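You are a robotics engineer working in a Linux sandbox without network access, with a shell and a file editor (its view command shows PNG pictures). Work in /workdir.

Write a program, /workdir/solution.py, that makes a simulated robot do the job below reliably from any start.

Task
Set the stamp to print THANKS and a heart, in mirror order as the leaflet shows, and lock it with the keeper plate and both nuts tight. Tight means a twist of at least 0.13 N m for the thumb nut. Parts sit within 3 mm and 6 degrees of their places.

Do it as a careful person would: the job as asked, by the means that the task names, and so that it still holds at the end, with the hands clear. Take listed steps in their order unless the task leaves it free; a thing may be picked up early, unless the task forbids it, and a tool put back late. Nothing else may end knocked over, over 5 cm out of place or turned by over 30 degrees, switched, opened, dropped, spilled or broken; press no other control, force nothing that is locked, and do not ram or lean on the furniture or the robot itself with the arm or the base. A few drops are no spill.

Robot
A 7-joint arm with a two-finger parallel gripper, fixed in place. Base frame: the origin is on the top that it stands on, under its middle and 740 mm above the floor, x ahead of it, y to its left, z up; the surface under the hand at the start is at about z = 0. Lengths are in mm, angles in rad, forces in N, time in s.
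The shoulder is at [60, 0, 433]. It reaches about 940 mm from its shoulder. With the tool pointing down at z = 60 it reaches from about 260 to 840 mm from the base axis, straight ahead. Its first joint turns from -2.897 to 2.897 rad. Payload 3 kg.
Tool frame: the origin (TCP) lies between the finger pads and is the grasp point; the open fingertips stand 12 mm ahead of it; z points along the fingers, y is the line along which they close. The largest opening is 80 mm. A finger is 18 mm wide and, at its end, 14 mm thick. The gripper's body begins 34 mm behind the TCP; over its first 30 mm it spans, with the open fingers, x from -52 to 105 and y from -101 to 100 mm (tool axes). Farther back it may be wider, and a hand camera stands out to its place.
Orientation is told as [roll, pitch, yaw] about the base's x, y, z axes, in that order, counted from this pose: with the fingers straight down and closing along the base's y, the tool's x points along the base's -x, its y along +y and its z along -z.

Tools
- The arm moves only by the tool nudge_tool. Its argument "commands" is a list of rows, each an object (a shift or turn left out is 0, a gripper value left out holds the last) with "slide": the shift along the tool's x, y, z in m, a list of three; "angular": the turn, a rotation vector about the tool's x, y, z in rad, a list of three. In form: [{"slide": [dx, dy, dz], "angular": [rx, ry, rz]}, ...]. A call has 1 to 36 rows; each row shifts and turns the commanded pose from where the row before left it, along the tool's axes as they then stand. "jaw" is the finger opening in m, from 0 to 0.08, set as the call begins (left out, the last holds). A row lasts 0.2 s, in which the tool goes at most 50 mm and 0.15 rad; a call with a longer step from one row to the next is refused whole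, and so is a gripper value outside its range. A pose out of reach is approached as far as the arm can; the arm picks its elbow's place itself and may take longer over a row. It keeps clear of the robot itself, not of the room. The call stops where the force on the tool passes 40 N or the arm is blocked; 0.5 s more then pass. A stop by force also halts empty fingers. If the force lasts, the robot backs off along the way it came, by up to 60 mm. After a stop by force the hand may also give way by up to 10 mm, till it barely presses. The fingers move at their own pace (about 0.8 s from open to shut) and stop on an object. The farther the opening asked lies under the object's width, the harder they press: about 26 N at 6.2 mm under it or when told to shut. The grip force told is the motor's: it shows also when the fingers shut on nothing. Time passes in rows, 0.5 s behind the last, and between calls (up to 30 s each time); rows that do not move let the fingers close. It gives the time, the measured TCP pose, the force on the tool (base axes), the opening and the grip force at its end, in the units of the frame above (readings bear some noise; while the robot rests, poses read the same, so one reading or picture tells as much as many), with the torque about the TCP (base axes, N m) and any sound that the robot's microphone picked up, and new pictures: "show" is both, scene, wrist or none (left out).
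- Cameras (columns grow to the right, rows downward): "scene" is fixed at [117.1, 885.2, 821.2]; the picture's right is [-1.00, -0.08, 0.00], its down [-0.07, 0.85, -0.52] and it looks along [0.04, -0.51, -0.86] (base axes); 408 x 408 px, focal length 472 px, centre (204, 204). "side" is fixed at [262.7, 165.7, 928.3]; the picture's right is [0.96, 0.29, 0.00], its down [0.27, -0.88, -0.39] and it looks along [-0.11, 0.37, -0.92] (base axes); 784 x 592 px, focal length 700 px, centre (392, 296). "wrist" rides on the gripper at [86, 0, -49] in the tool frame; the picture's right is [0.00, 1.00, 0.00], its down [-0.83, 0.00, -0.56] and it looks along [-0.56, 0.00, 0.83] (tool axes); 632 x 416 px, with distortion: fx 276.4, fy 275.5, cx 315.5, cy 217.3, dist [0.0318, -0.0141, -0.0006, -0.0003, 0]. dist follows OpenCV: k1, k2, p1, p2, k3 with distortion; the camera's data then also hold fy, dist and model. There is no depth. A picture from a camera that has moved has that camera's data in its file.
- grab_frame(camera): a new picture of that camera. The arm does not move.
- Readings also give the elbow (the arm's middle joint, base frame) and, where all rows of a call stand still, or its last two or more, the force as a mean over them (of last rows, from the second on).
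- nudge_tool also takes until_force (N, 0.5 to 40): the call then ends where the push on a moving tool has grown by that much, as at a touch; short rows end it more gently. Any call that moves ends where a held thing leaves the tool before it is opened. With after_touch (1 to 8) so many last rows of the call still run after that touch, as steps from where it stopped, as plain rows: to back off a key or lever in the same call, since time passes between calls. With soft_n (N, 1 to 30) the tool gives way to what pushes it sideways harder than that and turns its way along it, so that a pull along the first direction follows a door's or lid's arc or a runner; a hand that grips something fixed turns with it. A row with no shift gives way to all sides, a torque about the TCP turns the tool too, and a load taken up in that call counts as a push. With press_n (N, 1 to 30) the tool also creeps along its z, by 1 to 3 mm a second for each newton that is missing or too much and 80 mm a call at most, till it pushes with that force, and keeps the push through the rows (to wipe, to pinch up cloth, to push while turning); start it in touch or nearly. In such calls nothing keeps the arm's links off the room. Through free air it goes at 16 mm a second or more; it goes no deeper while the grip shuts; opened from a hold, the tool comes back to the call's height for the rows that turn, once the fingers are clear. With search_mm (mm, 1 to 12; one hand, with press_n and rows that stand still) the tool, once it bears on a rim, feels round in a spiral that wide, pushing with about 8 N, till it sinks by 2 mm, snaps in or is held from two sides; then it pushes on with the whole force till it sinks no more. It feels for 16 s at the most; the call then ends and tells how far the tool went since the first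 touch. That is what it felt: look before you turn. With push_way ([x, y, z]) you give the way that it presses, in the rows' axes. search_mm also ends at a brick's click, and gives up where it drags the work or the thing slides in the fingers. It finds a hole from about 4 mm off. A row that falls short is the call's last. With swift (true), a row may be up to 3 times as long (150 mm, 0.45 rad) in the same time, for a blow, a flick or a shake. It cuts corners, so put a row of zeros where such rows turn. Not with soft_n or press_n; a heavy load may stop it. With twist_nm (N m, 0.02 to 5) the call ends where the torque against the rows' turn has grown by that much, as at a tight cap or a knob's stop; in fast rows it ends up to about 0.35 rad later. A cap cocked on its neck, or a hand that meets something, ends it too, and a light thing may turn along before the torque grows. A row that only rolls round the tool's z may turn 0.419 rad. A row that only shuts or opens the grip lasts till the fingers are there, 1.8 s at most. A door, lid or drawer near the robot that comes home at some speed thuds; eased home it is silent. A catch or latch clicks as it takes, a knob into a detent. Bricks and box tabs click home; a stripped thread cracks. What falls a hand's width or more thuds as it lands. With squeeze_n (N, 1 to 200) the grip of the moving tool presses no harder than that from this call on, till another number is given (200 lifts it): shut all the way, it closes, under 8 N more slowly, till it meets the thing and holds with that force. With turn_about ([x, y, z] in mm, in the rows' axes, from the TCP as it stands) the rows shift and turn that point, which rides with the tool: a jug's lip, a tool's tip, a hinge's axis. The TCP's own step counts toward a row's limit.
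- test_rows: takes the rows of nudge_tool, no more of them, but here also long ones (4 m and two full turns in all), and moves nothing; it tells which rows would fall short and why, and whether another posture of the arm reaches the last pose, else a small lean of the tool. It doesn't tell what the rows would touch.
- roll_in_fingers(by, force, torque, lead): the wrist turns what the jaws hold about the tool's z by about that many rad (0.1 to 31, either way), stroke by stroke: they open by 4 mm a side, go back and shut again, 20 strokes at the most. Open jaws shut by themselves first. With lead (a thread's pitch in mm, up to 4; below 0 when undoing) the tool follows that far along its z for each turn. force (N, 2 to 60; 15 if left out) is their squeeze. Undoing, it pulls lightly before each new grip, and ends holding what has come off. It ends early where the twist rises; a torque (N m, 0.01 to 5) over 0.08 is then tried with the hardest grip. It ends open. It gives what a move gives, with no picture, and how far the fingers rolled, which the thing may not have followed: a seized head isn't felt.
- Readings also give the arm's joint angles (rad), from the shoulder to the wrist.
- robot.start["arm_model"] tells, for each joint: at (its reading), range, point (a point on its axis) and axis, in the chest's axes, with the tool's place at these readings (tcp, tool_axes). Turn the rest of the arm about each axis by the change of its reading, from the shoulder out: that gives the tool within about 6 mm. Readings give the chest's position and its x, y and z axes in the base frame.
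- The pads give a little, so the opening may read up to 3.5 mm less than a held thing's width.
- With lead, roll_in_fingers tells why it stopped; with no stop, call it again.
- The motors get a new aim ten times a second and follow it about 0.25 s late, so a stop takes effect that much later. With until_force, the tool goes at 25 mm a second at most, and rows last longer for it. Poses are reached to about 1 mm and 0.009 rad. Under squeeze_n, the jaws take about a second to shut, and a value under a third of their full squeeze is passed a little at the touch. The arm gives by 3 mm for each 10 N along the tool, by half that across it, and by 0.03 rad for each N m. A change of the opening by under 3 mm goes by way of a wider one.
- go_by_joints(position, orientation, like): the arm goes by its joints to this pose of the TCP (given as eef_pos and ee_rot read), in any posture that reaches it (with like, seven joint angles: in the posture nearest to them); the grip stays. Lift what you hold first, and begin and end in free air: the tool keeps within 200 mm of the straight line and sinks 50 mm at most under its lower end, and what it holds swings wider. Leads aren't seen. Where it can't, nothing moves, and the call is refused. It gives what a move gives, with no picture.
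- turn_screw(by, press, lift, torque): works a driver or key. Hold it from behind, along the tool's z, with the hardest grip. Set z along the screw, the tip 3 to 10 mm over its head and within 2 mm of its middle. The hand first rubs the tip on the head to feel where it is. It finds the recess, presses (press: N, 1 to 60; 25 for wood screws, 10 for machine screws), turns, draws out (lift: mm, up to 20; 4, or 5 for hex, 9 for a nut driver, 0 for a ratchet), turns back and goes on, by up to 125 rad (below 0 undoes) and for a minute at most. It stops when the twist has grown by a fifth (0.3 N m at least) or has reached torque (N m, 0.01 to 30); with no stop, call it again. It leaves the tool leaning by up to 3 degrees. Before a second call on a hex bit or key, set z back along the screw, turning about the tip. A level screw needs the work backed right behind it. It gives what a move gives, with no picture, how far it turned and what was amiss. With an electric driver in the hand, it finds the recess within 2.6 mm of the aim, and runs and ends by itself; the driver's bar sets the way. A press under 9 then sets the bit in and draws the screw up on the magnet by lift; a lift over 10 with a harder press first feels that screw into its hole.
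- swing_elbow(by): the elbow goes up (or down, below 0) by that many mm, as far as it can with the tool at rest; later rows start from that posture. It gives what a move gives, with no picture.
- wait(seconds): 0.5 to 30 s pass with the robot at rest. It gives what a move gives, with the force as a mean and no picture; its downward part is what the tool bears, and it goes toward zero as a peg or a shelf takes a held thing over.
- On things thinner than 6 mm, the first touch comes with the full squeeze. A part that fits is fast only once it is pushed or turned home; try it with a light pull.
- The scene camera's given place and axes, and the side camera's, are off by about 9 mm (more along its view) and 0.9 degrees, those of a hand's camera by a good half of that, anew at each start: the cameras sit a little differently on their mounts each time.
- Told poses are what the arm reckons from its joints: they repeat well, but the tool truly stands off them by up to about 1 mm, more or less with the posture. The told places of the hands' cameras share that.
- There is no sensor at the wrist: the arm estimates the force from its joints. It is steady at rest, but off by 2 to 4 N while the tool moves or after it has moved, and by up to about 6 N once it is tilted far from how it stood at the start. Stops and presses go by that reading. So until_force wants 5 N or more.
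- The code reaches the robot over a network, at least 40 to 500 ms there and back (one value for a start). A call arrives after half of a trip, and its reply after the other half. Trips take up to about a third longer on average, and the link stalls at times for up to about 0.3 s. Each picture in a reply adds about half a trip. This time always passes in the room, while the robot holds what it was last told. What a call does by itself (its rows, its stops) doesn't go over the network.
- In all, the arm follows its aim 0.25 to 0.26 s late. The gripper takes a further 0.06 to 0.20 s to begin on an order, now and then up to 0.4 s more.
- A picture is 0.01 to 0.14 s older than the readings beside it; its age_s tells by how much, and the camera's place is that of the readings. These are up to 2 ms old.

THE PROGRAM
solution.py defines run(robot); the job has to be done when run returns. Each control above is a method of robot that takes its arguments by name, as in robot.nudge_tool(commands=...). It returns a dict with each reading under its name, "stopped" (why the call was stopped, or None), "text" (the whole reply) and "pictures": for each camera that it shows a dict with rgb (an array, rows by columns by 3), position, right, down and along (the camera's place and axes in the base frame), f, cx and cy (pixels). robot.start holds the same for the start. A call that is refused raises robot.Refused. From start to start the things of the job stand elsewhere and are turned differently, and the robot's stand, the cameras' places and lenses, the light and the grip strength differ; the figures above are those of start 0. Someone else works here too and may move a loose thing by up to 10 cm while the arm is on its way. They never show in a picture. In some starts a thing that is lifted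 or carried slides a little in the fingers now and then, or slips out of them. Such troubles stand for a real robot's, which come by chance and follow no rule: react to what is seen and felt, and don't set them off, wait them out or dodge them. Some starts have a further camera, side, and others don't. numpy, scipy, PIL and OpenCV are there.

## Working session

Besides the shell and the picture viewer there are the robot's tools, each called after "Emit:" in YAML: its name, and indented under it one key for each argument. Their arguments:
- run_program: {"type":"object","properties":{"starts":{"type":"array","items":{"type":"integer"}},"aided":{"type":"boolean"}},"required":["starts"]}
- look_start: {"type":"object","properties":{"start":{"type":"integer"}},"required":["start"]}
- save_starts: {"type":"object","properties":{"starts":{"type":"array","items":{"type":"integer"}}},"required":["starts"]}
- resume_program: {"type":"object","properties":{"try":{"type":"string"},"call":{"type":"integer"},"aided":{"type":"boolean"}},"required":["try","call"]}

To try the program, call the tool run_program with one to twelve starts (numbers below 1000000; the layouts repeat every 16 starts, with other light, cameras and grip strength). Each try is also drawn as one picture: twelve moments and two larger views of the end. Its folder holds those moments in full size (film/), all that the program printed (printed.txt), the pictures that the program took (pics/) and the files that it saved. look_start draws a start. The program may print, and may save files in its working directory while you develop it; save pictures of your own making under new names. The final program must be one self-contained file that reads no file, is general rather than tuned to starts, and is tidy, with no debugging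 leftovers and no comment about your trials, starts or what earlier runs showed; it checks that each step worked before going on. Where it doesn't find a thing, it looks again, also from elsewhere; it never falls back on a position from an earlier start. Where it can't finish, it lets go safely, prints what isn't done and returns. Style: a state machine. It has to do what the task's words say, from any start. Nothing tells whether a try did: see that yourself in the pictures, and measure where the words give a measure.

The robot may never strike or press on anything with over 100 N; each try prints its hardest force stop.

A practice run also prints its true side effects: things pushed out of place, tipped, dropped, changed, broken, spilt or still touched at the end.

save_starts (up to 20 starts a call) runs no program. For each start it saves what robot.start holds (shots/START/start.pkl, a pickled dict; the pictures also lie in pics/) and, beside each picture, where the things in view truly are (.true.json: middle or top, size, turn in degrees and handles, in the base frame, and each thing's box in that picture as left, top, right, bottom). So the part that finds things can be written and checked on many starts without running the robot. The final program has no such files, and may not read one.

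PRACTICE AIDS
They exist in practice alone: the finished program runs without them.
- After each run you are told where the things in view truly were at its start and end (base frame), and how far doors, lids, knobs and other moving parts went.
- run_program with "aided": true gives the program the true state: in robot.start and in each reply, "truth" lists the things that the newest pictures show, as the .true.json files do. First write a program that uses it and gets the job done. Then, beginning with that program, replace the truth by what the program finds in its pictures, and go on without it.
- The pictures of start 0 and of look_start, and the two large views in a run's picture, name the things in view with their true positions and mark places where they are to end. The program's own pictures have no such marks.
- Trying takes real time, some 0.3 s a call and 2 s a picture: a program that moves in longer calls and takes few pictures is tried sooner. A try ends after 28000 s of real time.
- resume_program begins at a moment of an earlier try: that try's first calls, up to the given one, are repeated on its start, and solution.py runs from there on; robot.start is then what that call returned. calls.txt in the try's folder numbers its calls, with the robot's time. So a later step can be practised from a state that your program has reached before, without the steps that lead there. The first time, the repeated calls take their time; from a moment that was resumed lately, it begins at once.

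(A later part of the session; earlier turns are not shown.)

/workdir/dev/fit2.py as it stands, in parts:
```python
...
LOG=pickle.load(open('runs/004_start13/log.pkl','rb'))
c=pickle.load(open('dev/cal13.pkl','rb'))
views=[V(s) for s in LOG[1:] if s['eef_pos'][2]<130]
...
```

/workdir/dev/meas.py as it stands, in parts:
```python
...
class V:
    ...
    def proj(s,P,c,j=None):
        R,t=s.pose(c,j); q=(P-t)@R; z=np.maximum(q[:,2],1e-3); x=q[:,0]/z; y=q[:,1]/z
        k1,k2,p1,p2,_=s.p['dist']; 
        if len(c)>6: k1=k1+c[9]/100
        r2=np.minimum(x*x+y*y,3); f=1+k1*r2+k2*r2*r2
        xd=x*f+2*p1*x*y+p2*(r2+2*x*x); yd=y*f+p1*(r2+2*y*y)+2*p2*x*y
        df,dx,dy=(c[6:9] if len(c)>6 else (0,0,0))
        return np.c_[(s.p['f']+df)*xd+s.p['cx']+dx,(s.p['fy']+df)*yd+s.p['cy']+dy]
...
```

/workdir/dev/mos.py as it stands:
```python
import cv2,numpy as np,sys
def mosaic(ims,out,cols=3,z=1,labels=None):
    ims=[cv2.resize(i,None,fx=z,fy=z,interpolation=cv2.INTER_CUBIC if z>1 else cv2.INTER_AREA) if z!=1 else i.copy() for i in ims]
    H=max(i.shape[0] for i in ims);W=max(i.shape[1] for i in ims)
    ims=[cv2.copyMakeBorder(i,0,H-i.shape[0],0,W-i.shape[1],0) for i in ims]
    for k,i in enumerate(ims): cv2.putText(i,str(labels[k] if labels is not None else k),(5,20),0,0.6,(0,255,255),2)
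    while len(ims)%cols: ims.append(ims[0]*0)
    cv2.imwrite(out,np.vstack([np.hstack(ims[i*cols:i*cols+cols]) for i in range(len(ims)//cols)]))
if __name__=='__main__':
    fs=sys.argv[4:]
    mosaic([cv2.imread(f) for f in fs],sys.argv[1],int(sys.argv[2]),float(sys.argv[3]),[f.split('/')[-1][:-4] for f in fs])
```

View /workdir/pics/a.png

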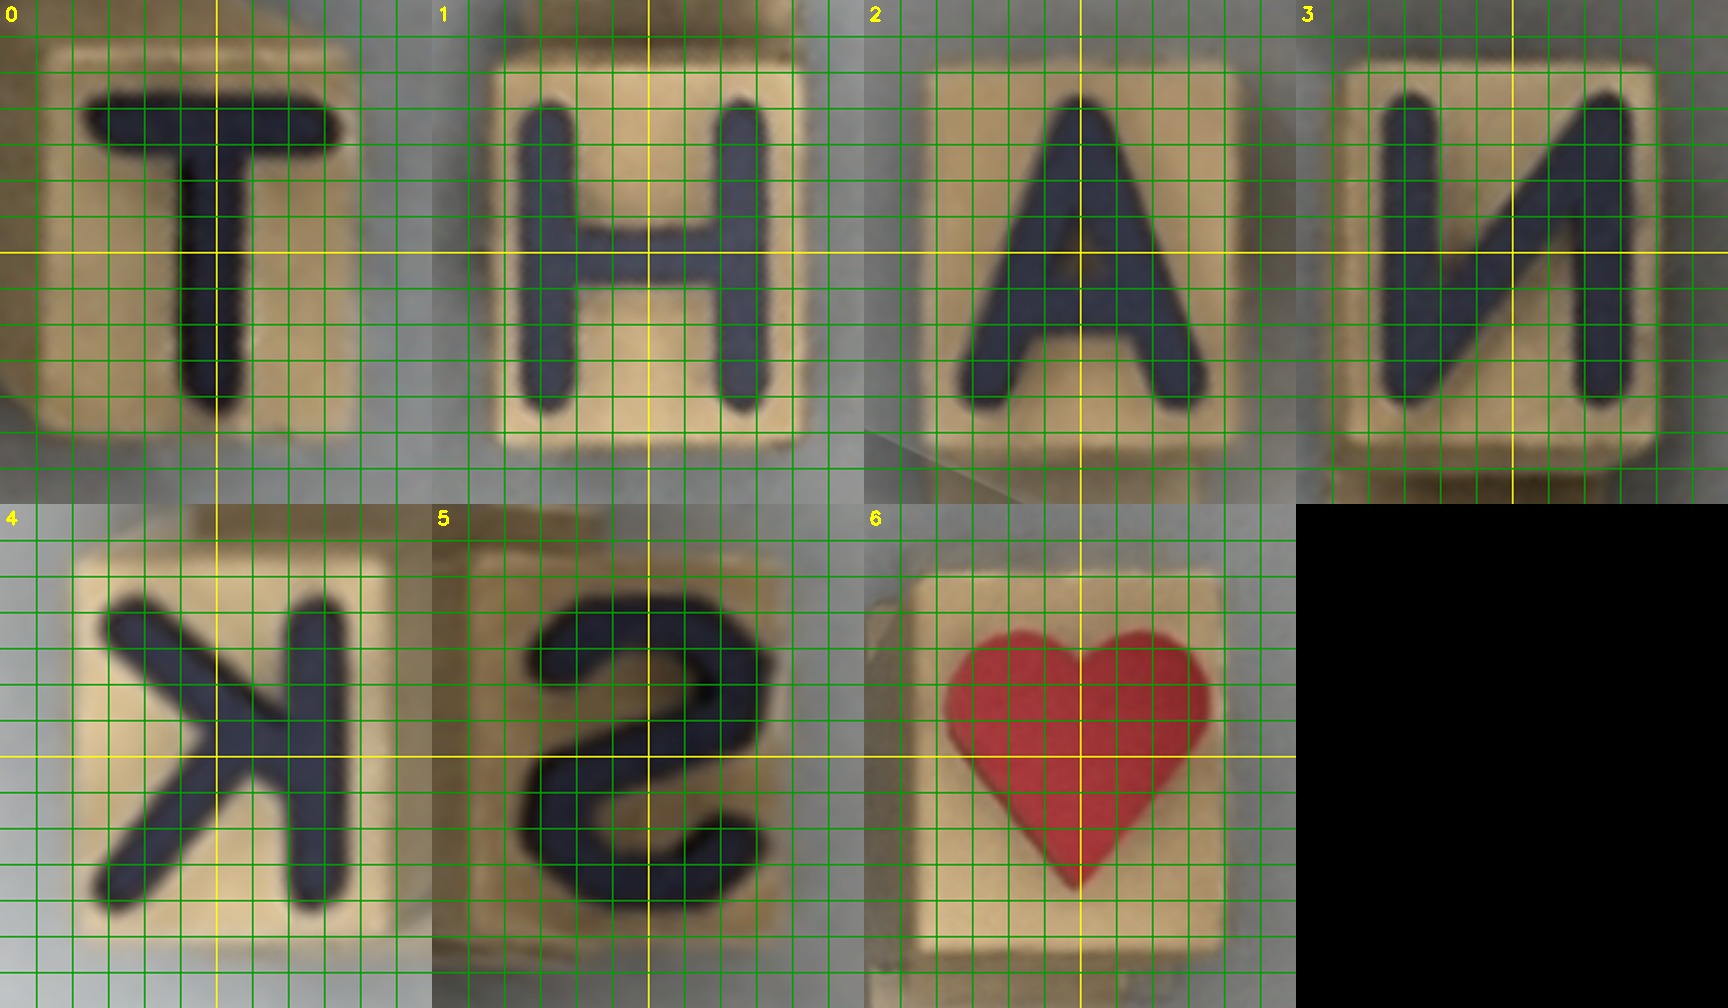

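```bash
cd /workdir; cat > dev/t3.py <<'E'
import sys; sys.path.insert(0,'dev')
from meas import *
from mos import mosaic
LOG=pickle.load(open('runs/004_start13/log.pkl','rb'))
ims=[]
for i in (4,5,6,7):
    im=cv2.resize(LOG[i]['pictures']['wrist']['rgb'][...,::-1],None,fx=1.5,fy=1.5,interpolation=cv2.INTER_CUBIC)
    ims.append((255*(im/255.)**.6).astype(np.uint8))
mosaic(ims,'pics/a.png',2,1,[4,5,6,7])
E
python3 dev/t3.py
```

```text
(no output)
```

View /workdir/pics/a.png

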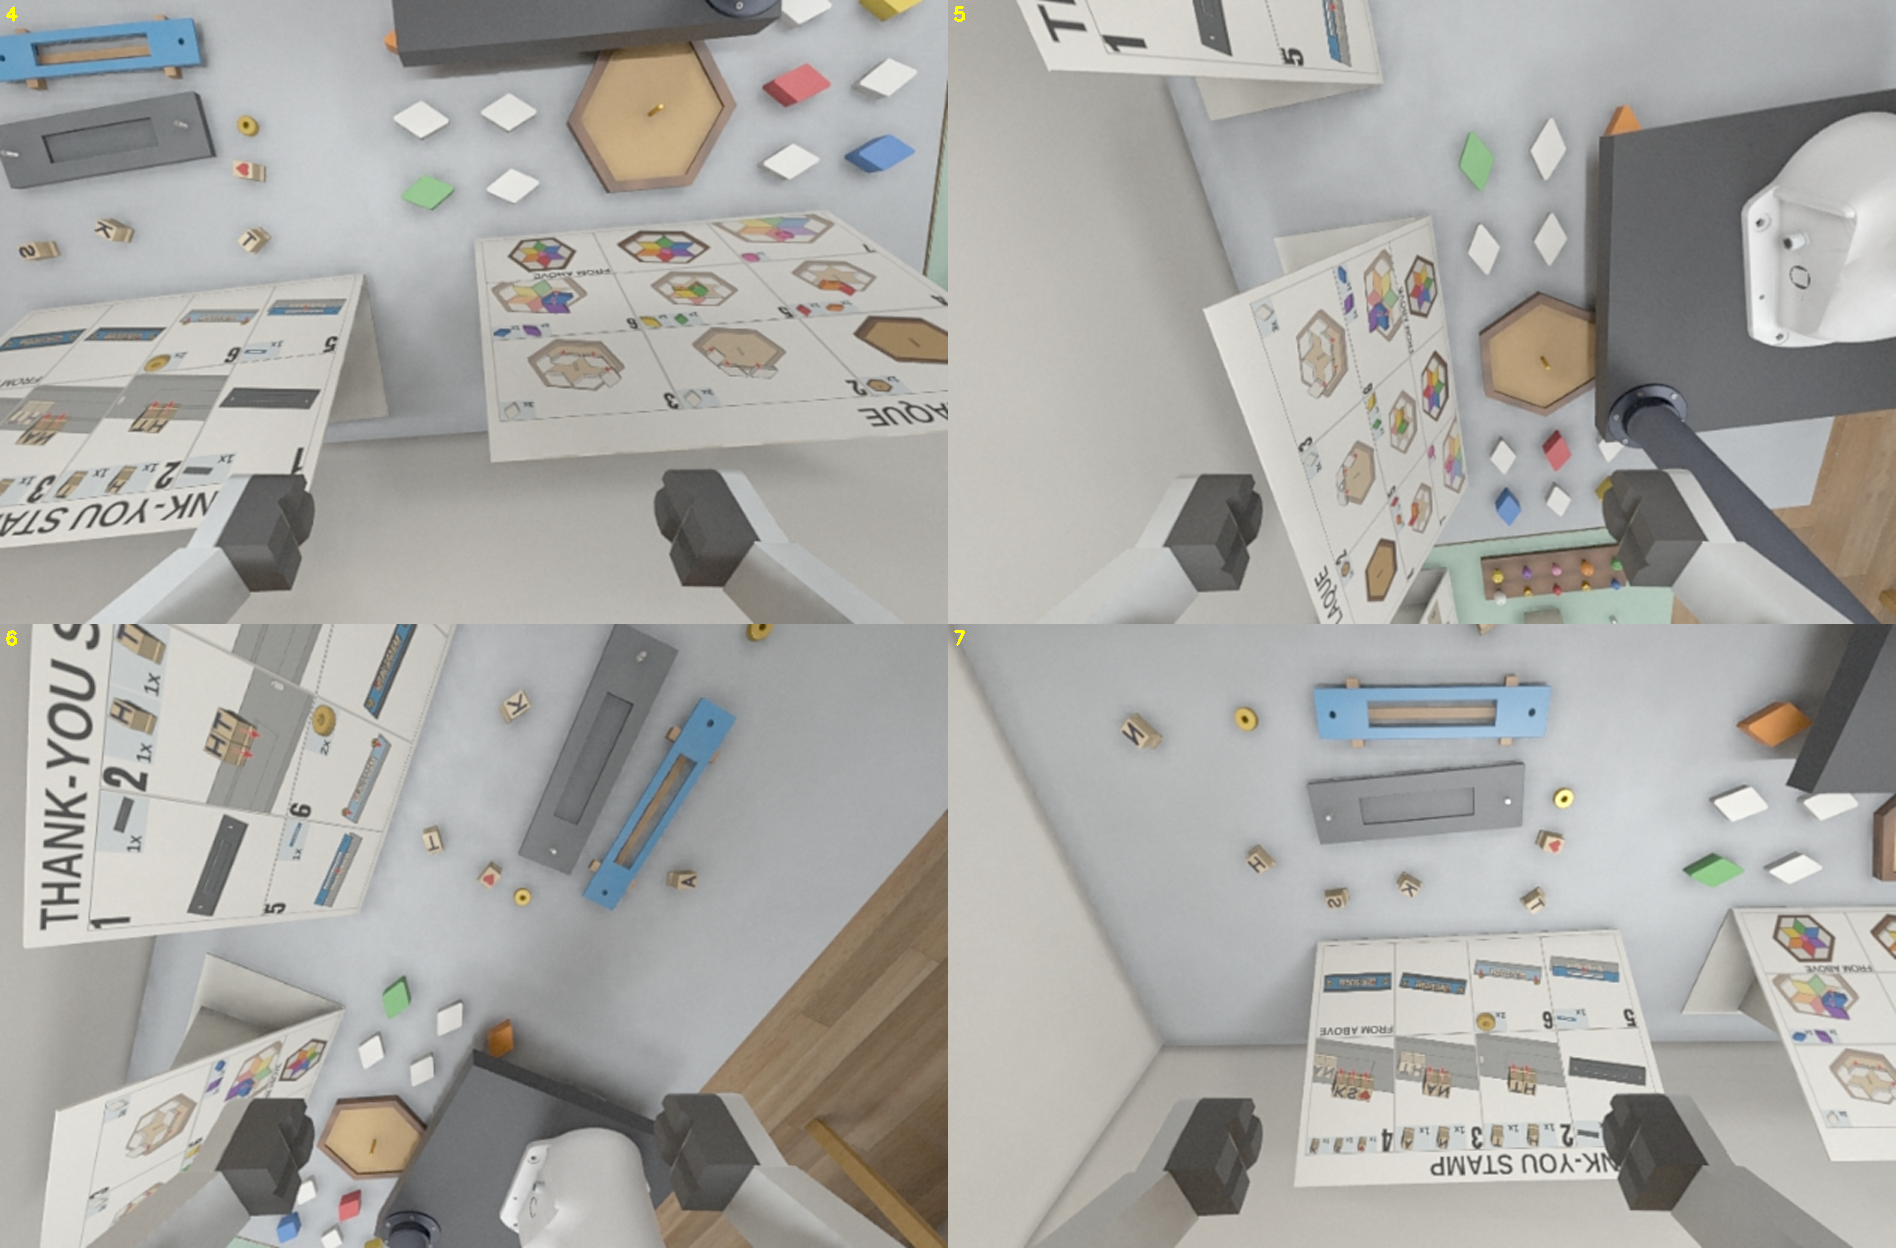

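```bash
cd /workdir; cat > dev/t4.py <<'E'
import sys; sys.path.insert(0,'dev')
from meas import *
from mos import mosaic
np.set_printoptions(suppress=True,linewidth=200)
LOG=pickle.load(open('runs/004_start13/log.pkl','rb')); c=pickle.load(open('dev/cal13.pkl','rb'))
vs={i:V(LOG[i]) for i in range(1,8)}
def tri(name,obs,z=None):
    def res(P):
        r=[vs[i].proj(P[None],c)[0]-(np.array([u%948,v%624])+.5)/1.5+.5 for i,u,v in obs]
        if z is not None: r.append([P[2]-z])
        return np.concatenate(r)
    s=least_squares(res,np.array([200.,300,0])); print(name,s.x.round(0),abs(s.fun).max().round(1)); return s.x
tri('plinth top',[(5,1615,137),(6,472,1060),(7,1810,792)])
tri('plinth bot',[(5,1600,137),(6,473,1050),(7,1788,783)])
tri('plinth rear',[(5,1610,437),(4,781,15)])
tri('post',[(5,1648,412),(6,412,1232)])
tri('post edge',[(5,1610,425)],105)
tri('post edge',[(5,1686,398)],105)
a=tri('leaf BR',[(7,1318,942)],0);b=tri('leaf BL',[(7,1620,930),(6,360,912),(5,1382,85),(4,362,275)])
t=tri('leaf TL',[(6,24,946),(5,1050,70)])
tri('leaf2 BR',[(4,477,240),(5,1432,217),(6,343,1008),(7,1733,908)])
tri('leaf2 TR',[(4,491,461),(5,1204,310),(6,57,1110),(7,1830,1160)])
tri('leaf2 BL',[(4,828,211)],0)
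tri('leaf foot back',[(4,387,415),(5,1214,119)])
tri('wall',[(7,1163,1045)],0)
tri('table front',[(6,945,810)],0);tri('table front',[(6,700,1092)],0)
# rectify leaflet
ex=(a-b)/np.linalg.norm(a-b); ey=(t-b); print(np.linalg.norm(a-b),np.linalg.norm(ey),np.degrees(np.arctan2(np.hypot(*ey[:2]),ey[2])))
ey-=ex*(ey@ex); ey/=np.linalg.norm(ey)
gx,gy=np.meshgrid(np.arange(-20,440,.5),np.arange(320,-20,-.5)); P=b+gx.reshape(-1,1)*ex+gy.reshape(-1,1)*ey
ims=[]
for i in (7,2):
    uv=vs[i].proj(P,c).astype(np.float32).reshape(*gx.shape,2); im=cv2.remap(vs[i].rgb,uv[...,0],uv[...,1],cv2.INTER_CUBIC)[...,::-1].copy()
    for k in range(0,421,50): cv2.putText(im,str(k),(2*k+40,675),0,.5,(0,255,0)); cv2.line(im,(2*k+40,640),(2*k+40,660),(0,255,0))
    for k in range(0,301,25): cv2.putText(im,str(k),(0,640-2*k),0,.5,(0,255,0)); cv2.line(im,(25,640-2*k),(40,640-2*k),(0,255,0))
    ims.append(im)
mosaic(ims,'pics/a.png',2)
E
python3 dev/t4.py
```

```text
plinth top [146. 215.  97.] 1.8
plinth bot [145. 215.  69.] 0.7
plinth rear [-222.  198.   65.] 2.1
post [-154.  172.  110.] 0.5
post edge [-170.  212.  105.] 0.0
post edge [-145.  128.  105.] 0.0
leaf BR [652. 438.   0.] 0.0
leaf BL [230. 419.   6.] 1.5
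leaf TL [224. 569. 265.] 0.3
leaf2 BR [ 86. 388.   3.] 1.5
leaf2 TR [ 89. 538. 264.] 0.6
leaf2 BL [-337.  389.    0.] 0.0
leaf foot back [222. 603.  12.] 1.4
wall [945. 644.  -0.] 0.0
table front [ 639. -155.    0.] 0.0
table front [ 179. -159.   -0.] 0.0
422.1957155581787 298.96501666494925 30.152823367501256
```

View /workdir/pics/a.png

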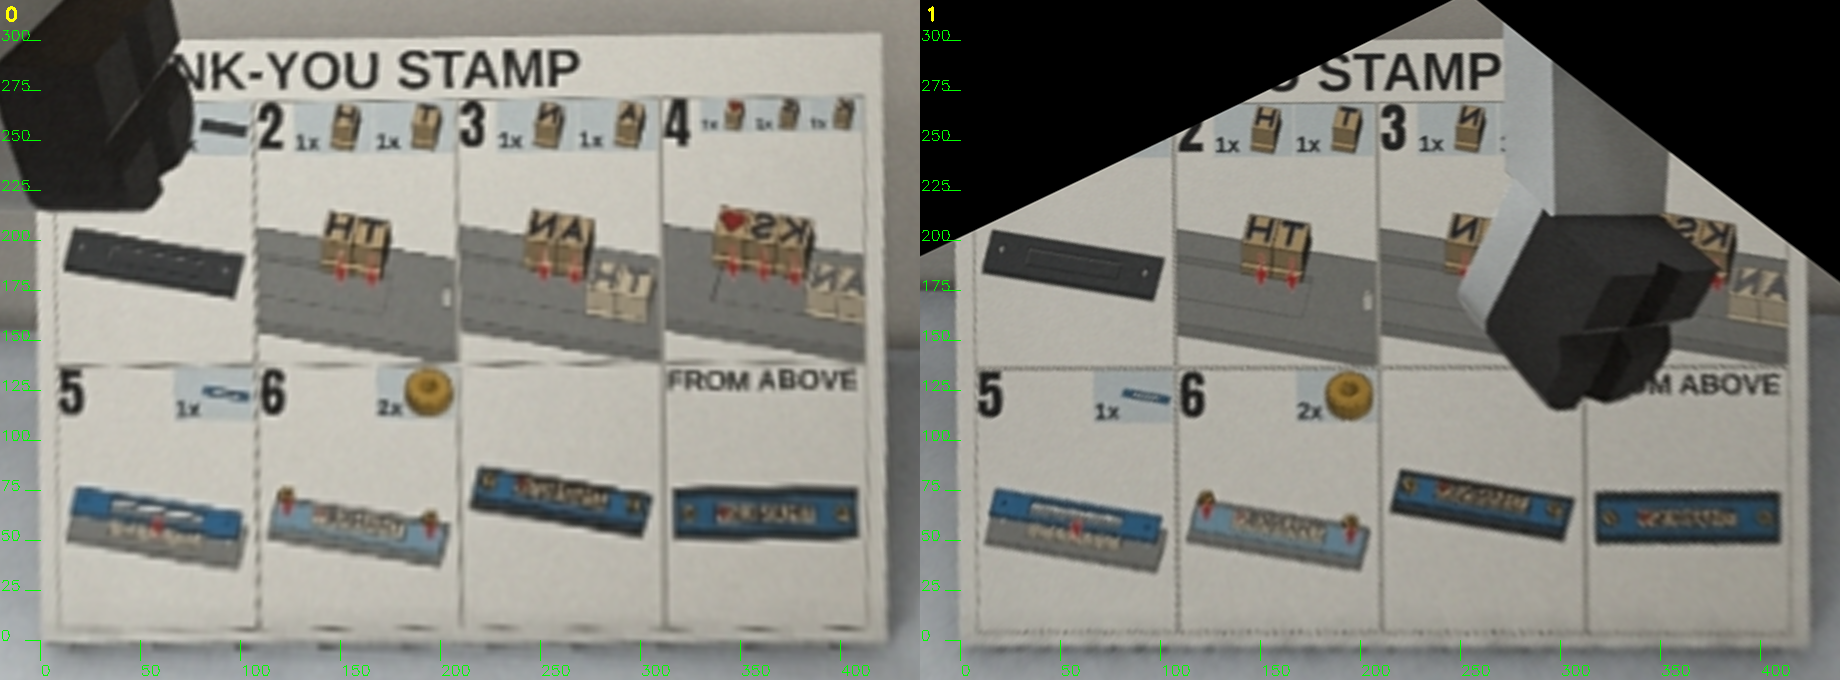

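```bash
cd /workdir; cat > dev/t5.py <<'E'
import sys; sys.path.insert(0,'dev')
from meas import *
from mos import mosaic
ims=[]
for s,c in [(3,'scene'),(7,'scene'),(15,'scene'),(10,'side'),(6,'side'),(2,'scene'),(12,'scene'),(2,'side')]:
    st=pickle.load(open(f'shots/{s}/start.pkl','rb')); p=st['pictures'][c]
    R=np.array([p['right'],p['down'],p['along']]).T; tR=Rof(st['ee_rot']); tp=np.array(st['eef_pos'])
    pr=lambda P:(lambda q:q[:,:2]/q[:,2:]*p['f']+[p['cx'],p['cy']])((np.array(P,float)@tR.T+tp-p['position'])@R)
    u=pr([[0,0,-100]])[0]; d=np.linalg.norm(tp+[0,0,100]-p['position']); h=200*p['f']/d; z=230/h
    M=np.array([[z,0,230-z*u[0]],[0,z,230-z*u[1]]]); im=cv2.warpAffine(p['rgb'][...,::-1],M,(460,460),flags=cv2.INTER_CUBIC)
    q=lambda P:(pr(P)@M[:,:2].T+M[:,2]).astype(np.int32)
    cv2.polylines(im,[q([[-52,-101,-34],[-52,101,-34],[30,101,-34],[30,-101,-34]])],True,(0,0,255))
    for P in ([0,0,0],[86,0,-49],[0,47,12],[0,-47,12]): cv2.circle(im,tuple(q([P])[0].tolist()),2,(0,255,0),-1)
    ims.append(im)
mosaic(ims,'pics/a.png',4)
E
python3 dev/t5.py
cat > solution.py <<'E'
import numpy as np, pickle, json
from scipy.spatial.transform import Rotation as Rot
R0=np.diag([-1.,1.,-1.])
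def Rof(rpy): return Rot.from_euler('xyz',rpy).as_matrix()@R0
LOG=[]
class A:
    def __init__(s,robot):
        s.r=robot; s.st=robot.start; LOG.append(s.st)
        s.p=np.array(s.st['eef_pos'],float); s.R=Rof(s.st['ee_rot'])
    def rows(s,way,step=45,ang=.14):
        rows=[];pc=s.p;Rc=s.R.copy()
        for p,R in way:
            p=np.array(p,float); rv=Rot.from_matrix(Rc.T@R).as_rotvec()
            n=int(max(1,np.ceil(np.linalg.norm(p-pc)/step),np.ceil(np.linalg.norm(rv)/ang)))
            for i in range(n):
                rows.append({'slide':list(Rc.T@(p-pc)/n/1000),'angular':list(rv/n)})
                Rc=Rc@Rot.from_rotvec(rv/n).as_matrix()
            pc=p
        return rows
    def go(s,p,R,**kw):
        rows=s.rows([(p,R)])+[{'slide':[0,0,0]}]
        s.st=s.r.nudge_tool(commands=rows,**kw); s.p=np.array(p,float); s.R=R
        if s.st.get('pictures'): LOG.append(s.st)
        print('want',s.p.round(1),Rot.from_matrix(R@R0.T).as_euler('xyz').round(3),s.st['eef_pos'],s.st['ee_rot'],s.st['stopped'],s.st['joint angles'])
        if s.st['stopped']: s.p=np.array(s.st['eef_pos'],float); s.R=Rof(s.st['ee_rot'])
        return s.st
    def test(s,way,tag):
        try: r=s.r.test_rows(commands=s.rows(way,1000,.8)); print(tag,r['text'])
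        except s.r.Refused as e: print(tag,'refused',e)
def yawR(a,pitch=0): return Rot.from_euler('z',a).as_matrix()@Rot.from_euler('y',pitch).as_matrix()@R0
def run(robot):
    a=A(robot)
    a.go([*a.p[:2],400],a.R)
    pol=lambda az,r,z:[60+r*np.cos(az),r*np.sin(az),z]
    a.go(pol(.5,400,400),yawR(.5))
    for r in (820,830,840,850): a.test([(pol(.5,r,200),yawR(.5)),(pol(.5,r,13),yawR(.5))],f'far {r}')
    for r in (280,260,240,220,200,180): a.test([(pol(0,350,13),yawR(0)),(pol(0,r,13),yawR(0))],f'near {r}')
    a.go(pol(1.2,400,400),yawR(1.2),show='wrist')
    a.go(pol(1.9,400,400),yawR(1.9),show='wrist')
    for yw in (0,.4,.8,1.2,1.57,2.0,2.4,2.8,3.14,3.6,4.0,4.4,4.71,5.2):
        for nm,P in (('K4',(-108,259)),('T5',(-37,253))):
            a.test([([P[0],330,300],yawR((yw+1.9)/2)),([P[0],330,150],yawR(yw)),([P[0],330,20],yawR(yw)),([*P,20],yawR(yw))],f'{nm} {yw}')
    for yw in (0,1.57,3.14,4.71):
        a.test([([-325,448,300],yawR((yw+1.9)/2)),([-325,448,150],yawR(yw)),([-325,448,20],yawR(yw))],f'T4 {yw}')
    a.go(pol(2.2,430,400),yawR(2.2,.3),show='wrist')
    a.go(pol(1.2,400,400),yawR(1.2))
    a.go(pol(0,350,400),yawR(0))
    a.go(pol(0,350,400),yawR(1.5))
    a.go(pol(0,350,400),yawR(3.1,0),show='wrist')
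    pickle.dump(LOG,open('log.pkl','wb'))
E
```

```text
(no output)
```

View /workdir/pics/a.png

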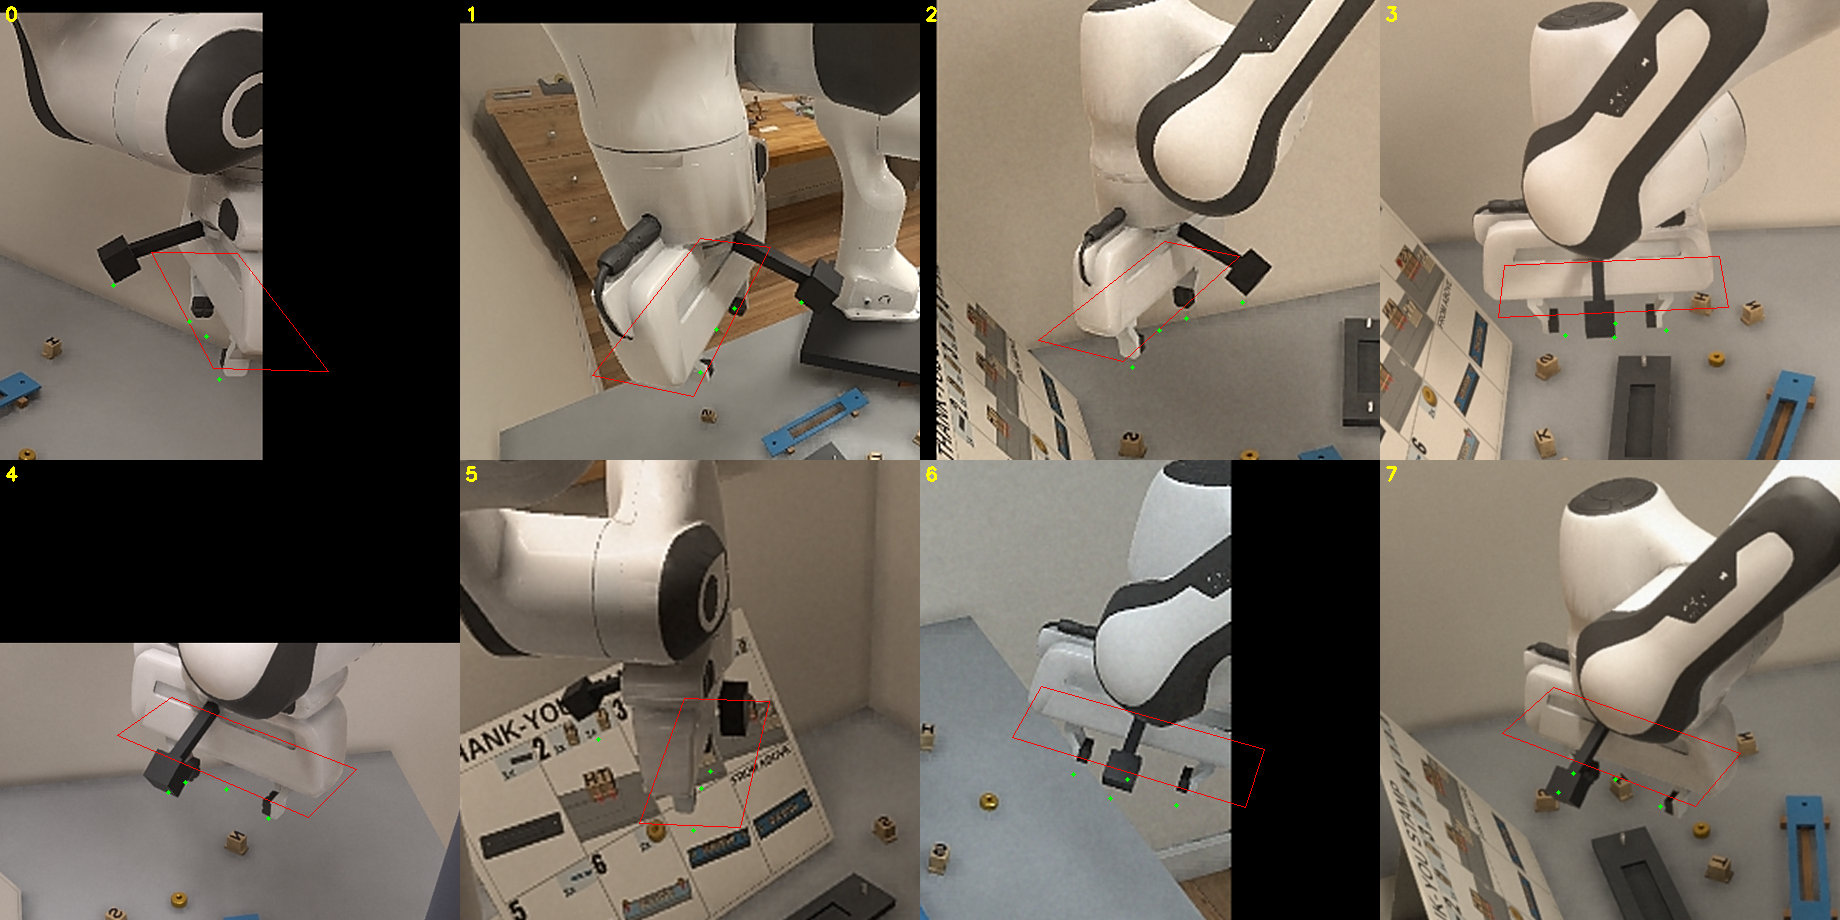

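Emit:
run_program:
  starts: [4]

```text
start 4: the program ran to its end; ended at 31 s after 51 calls; force stops 0; side effects: none; picture: runs/005_start4/film.png
truly, at the start (base frame, mm): stamp frame middle [32.0, 437.0, 14.0], turned 46.0 degrees; letter t block middle [-325.0, 448.0, 13.0], turned -48.0 degrees; letter h block middle [195.0, 572.0, 13.0], turned 34.0 degrees; letter a block middle [-83.0, 440.0, 13.0], turned 18.0 degrees; letter n block middle [252.0, 517.0, 13.0], turned 23.0 degrees; letter k block middle [-108.0, 259.0, 13.0], turned 15.0 degrees; letter s block middle [121.0, 563.0, 13.0], turned -119.0 degrees; heart block middle [33.0, 535.0, 13.0], turned -166.0 degrees; keeper plate middle [119.0, 367.0, 15.0], turned 46.0 degrees; thumb nut middle [-158.0, 334.0, 6.0], turned 20.0 degrees; thumb nut middle [254.0, 416.0, 6.0], turned -65.0 degrees; plate rest middle [119.0, 367.0, 6.0], turned 46.0 degrees
truly, at the end (base frame, mm): stamp frame middle [32.0, 437.0, 14.0], turned 46.0 degrees; letter t block middle [-325.0, 448.0, 13.0], turned -48.0 degrees; letter h block middle [195.0, 572.0, 13.0], turned 34.0 degrees; letter a block middle [-83.0, 440.0, 13.0], turned 18.0 degrees; letter n block middle [252.0, 517.0, 13.0], turned 23.0 degrees; letter k block middle [-108.0, 259.0, 13.0], turned 15.0 degrees; letter s block middle [121.0, 563.0, 13.0], turned -119.0 degrees; heart block middle [33.0, 535.0, 13.0], turned -166.0 degrees; keeper plate middle [119.0, 367.0, 15.0], turned 46.0 degrees; thumb nut middle [-158.0, 334.0, 6.0], turned 20.0 degrees; thumb nut middle [254.0, 416.0, 6.0], turned -65.0 degrees
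's body; short by 29.0 mm and 0.0 rad; no clear posture reaches the last pose from here; it does with the tool turned by [-0.471, -0.244, 0.0] rad about the base axes)
K4 4.71 would fall short: row 3, 4, 5, 6 (row 3: the arm would meet the robot's body; short by 59.0 mm and 0.559 rad; no clear posture reaches the last pose from here; it does with the tool turned by [-0.262, 0.0, 0.0] rad about the base axes)
T5 4.71 would fall short: row 6 (row 6: the arm would meet the robot's body; short by 39.0 mm and 0.0 rad; no clear posture reaches the last pose from here; it does with the tool turned by [-0.367, -0.367, 0.0] rad about the base axes)
K4 5.2 would fall short: row 4, 5, 6, 7, 8 (row 4: the arm would meet the robot's body; short by 34.0 mm and 0.384 rad; no clear posture reaches the last pose from here; it does with the tool turned by [-0.471, -0.244, 0.0] rad about the base axes)
T5 5.2 would fall short: row 8 (row 8: the arm would meet the robot's body; short by 29.0 mm and 0.0 rad; no clear posture reaches the last pose from here; it does with the tool turned by [-0.506, 0.157, 0.0] rad about the base axes)
T4 0 would fall short: row 1, 2, 3, 4, 5 (row 1: the arm would meet the robot's body; short by 22.0 mm and 0.07 rad; another posture of the arm reaches the last pose)
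T4 1.57 would fall short: row 1, 2, 3 (row 1: the arm would meet the robot's body; short by 164.0 mm and 0.105 rad; another posture of the arm reaches the last pose)
T4 3.14 would fall short: row 1, 2, 3 (row 1: the arm would meet the robot's body; short by 164.0 mm and 0.367 rad; another posture of the arm reaches the last pose)
T4 4.71 would fall short: row 1, 2, 3, 4, 5 (row 1: the arm would meet the robot's body; short by 18.0 mm and 0.087 rad; another posture of the arm reaches the last pose)
want [-193.1  347.7  400. ] [0.  0.3 2.2] [-152.3, 357.7, 399.6] [-0.013, 0.204, 2.096] None [2.787, -0.304, -0.644, 2.382, -0.187, 1.218, 0.171]
want [204.9 372.8 400. ] [0.  0.  1.2] [246.5, 343.9, 381.8] [0.08, -0.063, 1.096] None [1.885, -0.651, -0.836, 2.658, -0.487, 0.942, 0.337]
want [410.   0. 400.] [0. 0. 0.] [411.8, -45.5, 339.6] [0.087, 0.051, -0.101] None [0.93, -0.897, -1.114, 2.705, -0.77, 1.133, 0.553]
want [410.   0. 400.] [0.  0.  1.5] [412.1, -45.7, 339.2] [0.057, -0.086, 1.395] None [1.087, -1.192, -1.218, 2.67, -0.988, 1.365, -0.777]
want [410.   0. 400.] [0.  0.  3.1] [411.8, -45.5, 339.2] [-0.082, -0.052, 3.0] None [1.182, -1.431, -1.243, 2.651, -1.122, 1.571, -2.278]
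```

```bash
cd /workdir; sed -e 's/would fall short/WFS/; s/the arm would meet the robot.s body/BODY/; s/no clear posture reaches the last pose from here/NOPOST/; s/it does with the tool turned by/LEAN/; s/ rad about the base axes//' runs/005_start4/printed.txt | cut -c1-200 | head -48; python3 -c "
import pickle
L=pickle.load(open('runs/005_start4/log.pkl','rb'))
print(L[3]['text'],L[3].keys())"; python3 dev/mos.py pics/a.png 2 1.3 $(ls runs/005_start4/pics/*wrist.png | sed -n 2,5p)
```

```text
want [390.8 340.1 400. ] [0.002 0.    0.   ] [390.2, 340.4, 400.5] [0.002, -0.002, 0.0] None [0.761, -0.183, 0.038, 2.361, 0.009, 0.962, 0.794]
want [411.  191.8 400. ] [0.  0.  0.5] [410.6, 191.4, 399.8] [0.0, 0.002, 0.503] None [0.707, -0.424, -0.201, 2.583, -0.099, 0.977, 0.079]
far 820 WFS: row 1, 2 (row 1: the arm is stretched; short by 14.0 mm and 0.0 rad; NOPOST)
far 830 WFS: row 1, 2 (row 1: the arm is stretched; short by 25.0 mm and 0.0 rad; NOPOST)
far 840 WFS: row 1, 2 (row 1: the arm is stretched; short by 36.0 mm and 0.0 rad; NOPOST)
far 850 WFS: row 1, 2 (row 1: the arm is stretched; short by 46.0 mm and 0.0 rad; NOPOST)
near 280 every row is in reach
near 260 every row is in reach
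near 240 every row is in reach
near 220 every row is in reach
near 200 every row is in reach
near 180 WFS: row 2 (row 2: BODY; short by 17.0 mm and 0.0 rad; NOPOST; LEAN [0.0, 0.262, 0.0])
want [204.9 372.8 400. ] [0.  0.  1.2] [204.4, 372.6, 399.9] [-0.003, 0.004, 1.203] None [1.082, -0.415, 0.117, 2.583, 0.052, 0.977, -0.044]
want [-69.3 378.5 400. ] [0.  0.  1.9] [-69.2, 378.5, 399.7] [0.002, 0.0, 1.901] None [1.628, -0.428, 0.262, 2.583, 0.133, 0.976, -0.106]
K4 0 WFS: row 2, 3, 4, 5, 6 (row 2: BODY; short by 6.0 mm and 0.052 rad; NOPOST)
T5 0 WFS: row 6 (row 6: BODY; short by 65.0 mm and 0.0 rad; NOPOST)
K4 0.4 WFS: row 2, 3, 4 (row 2: BODY; short by 138.0 mm and 0.681 rad; NOPOST)
T5 0.4 WFS: row 4 (row 4: BODY; short by 64.0 mm and 0.0 rad; NOPOST)
K4 0.8 WFS: row 2, 3, 4 (row 2: BODY; short by 135.0 mm and 0.506 rad; NOPOST)
T5 0.8 WFS: row 4 (row 4: BODY; short by 52.0 mm and 0.0 rad; NOPOST)
K4 1.2 WFS: row 2, 3, 4 (row 2: BODY; short by 140.0 mm and 0.314 rad; NOPOST; LEAN [-0.489, 0.192, 0.0])
T5 1.2 WFS: row 4 (row 4: BODY; short by 71.0 mm and 0.0 rad; NOPOST; LEAN [-0.489, 0.192, 0.0])
K4 1.57 WFS: row 2, 3, 4 (row 2: BODY; short by 135.0 mm and 0.14 rad; NOPOST; LEAN [-0.524, 0.0, 0.0])
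T5 1.57 WFS: row 4 (row 4: BODY; short by 73.0 mm and 0.0 rad; NOPOST; LEAN [-0.524, 0.0, 0.0])
K4 2.0 WFS: row 2, 3, 4 (row 2: BODY; short by 135.0 mm and 0.052 rad; NOPOST; LEAN [-0.471, -0.209, 0.0])
T5 2.0 WFS: row 4 (row 4: BODY; short by 69.0 mm and 0.0 rad; NOPOST; LEAN [-0.471, -0.209, 0.0])
K4 2.4 WFS: row 2, 3, 4 (row 2: BODY; short by 135.0 mm and 0.227 rad; NOPOST)
T5 2.4 WFS: row 4 (row 4: BODY; short by 49.0 mm and 0.0 rad; NOPOST)
K4 2.8 WFS: row 2, 3, 4 (row 2: BODY; short by 135.0 mm and 0.401 rad; NOPOST)
T5 2.8 WFS: row 4 (row 4: BODY; short by 64.0 mm and 0.0 rad; NOPOST)
K4 3.14 WFS: row 2, 3, 4 (row 2: BODY; short by 135.0 mm and 0.559 rad; NOPOST)
T5 3.14 WFS: row 4 (row 4: BODY; short by 67.0 mm and 0.0 rad; NOPOST)
K4 3.6 WFS: row 3, 4, 5, 6 (row 3: BODY; short by 58.0 mm and 0.332 rad; NOPOST)
T5 3.6 WFS: row 6 (row 6: BODY; short by 60.0 mm and 0.0 rad; NOPOST)
K4 4.0 WFS: row 3, 4, 5, 6 (row 3: BODY; short by 60.0 mm and 0.419 rad; NOPOST)
T5 4.0 WFS: row 6 (row 6: BODY; short by 42.0 mm and 0.0 rad; NOPOST)
K4 4.4 WFS: row 3, 4, 5, 6 (row 3: BODY; short by 60.0 mm and 0.489 rad; NOPOST; LEAN [-0.244, 0.087, 0.0])
T5 4.4 WFS: row 6 (row 6: BODY; short by 29.0 mm and 0.0 rad; NOPOST; LEAN [-0.471, -0.244, 0.0])
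K4 4.71 WFS: row 3, 4, 5, 6 (row 3: BODY; short by 59.0 mm and 0.559 rad; NOPOST; LEAN [-0.262, 0.0, 0.0])
T5 4.71 WFS: row 6 (row 6: BODY; short by 39.0 mm and 0.0 rad; NOPOST; LEAN [-0.367, -0.367, 0.0])
K4 5.2 WFS: row 4, 5, 6, 7, 8 (row 4: BODY; short by 34.0 mm and 0.384 rad; NOPOST; LEAN [-0.471, -0.244, 0.0])
T5 5.2 WFS: row 8 (row 8: BODY; short by 29.0 mm and 0.0 rad; NOPOST; LEAN [-0.506, 0.157, 0.0])
T4 0 WFS: row 1, 2, 3, 4, 5 (row 1: BODY; short by 22.0 mm and 0.07 rad; another posture of the arm reaches the last pose)
T4 1.57 WFS: row 1, 2, 3 (row 1: BODY; short by 164.0 mm and 0.105 rad; another posture of the arm reaches the last pose)
T4 3.14 WFS: row 1, 2, 3 (row 1: BODY; short by 164.0 mm and 0.367 rad; another posture of the arm reaches the last pose)
T4 4.71 WFS: row 1, 2, 3, 4, 5 (row 1: BODY; short by 18.0 mm and 0.087 rad; another posture of the arm reaches the last pose)
want [-193.1  347.7  400. ] [0.  0.3 2.2] [-152.3, 357.7, 399.6] [-0.013, 0.204, 2.096] None [2.787, -0.304, -0.644, 2.382, -0.187, 1.218, 0.171]
want [204.9 372.8 400. ] [0.  0.  1.2] [246.5, 343.9, 381.8] [0.08, -0.063, 1.096] None [1.885, -0.651, -0.836, 2.658, -0.487, 0.942, 0.337]
clock: 18.4
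eef_pos: [-152.3, 357.7, 399.6]
ee_rot: [-0.013, 0.204, 2.096]
ft_force: [-1.5, -0.6, -1.8]
wrist_torque: [0.01, -0.07, -0.04]
grip_width: 79.9
grip_force: 0.0
joint angles: [2.787, -0.304, -0.644, 2.382, -0.187, 1.218, 0.171]
elbow: [107.0, 35.9, 754.1]
out of reach, approached as far as the arm can: row 3 (row 3: the arm would meet the robot's body; short by 10.0 mm and 0.035 rad)
joints allow a turn about the tool's z of: [0.0, -3.84]
chest position: [-0.2, 0.1, 432.9]
chest axes: [[1.0, 0.0001, 0.0], [-0.0001, 1.0, 0.0], [0.0, 0.0, 1.0]] dict_keys(['stopped', 'text', 'clock', 'eef_pos', 'ee_rot', 'ft_force', 'wrist_torque', 'grip_width', 'grip_force', 'joint angles', 'elbow', 'out of reach, approached as far as the arm can', "joints allow a turn about the tool's z of", 'chest position', 'chest axes', 'pictures'])
```

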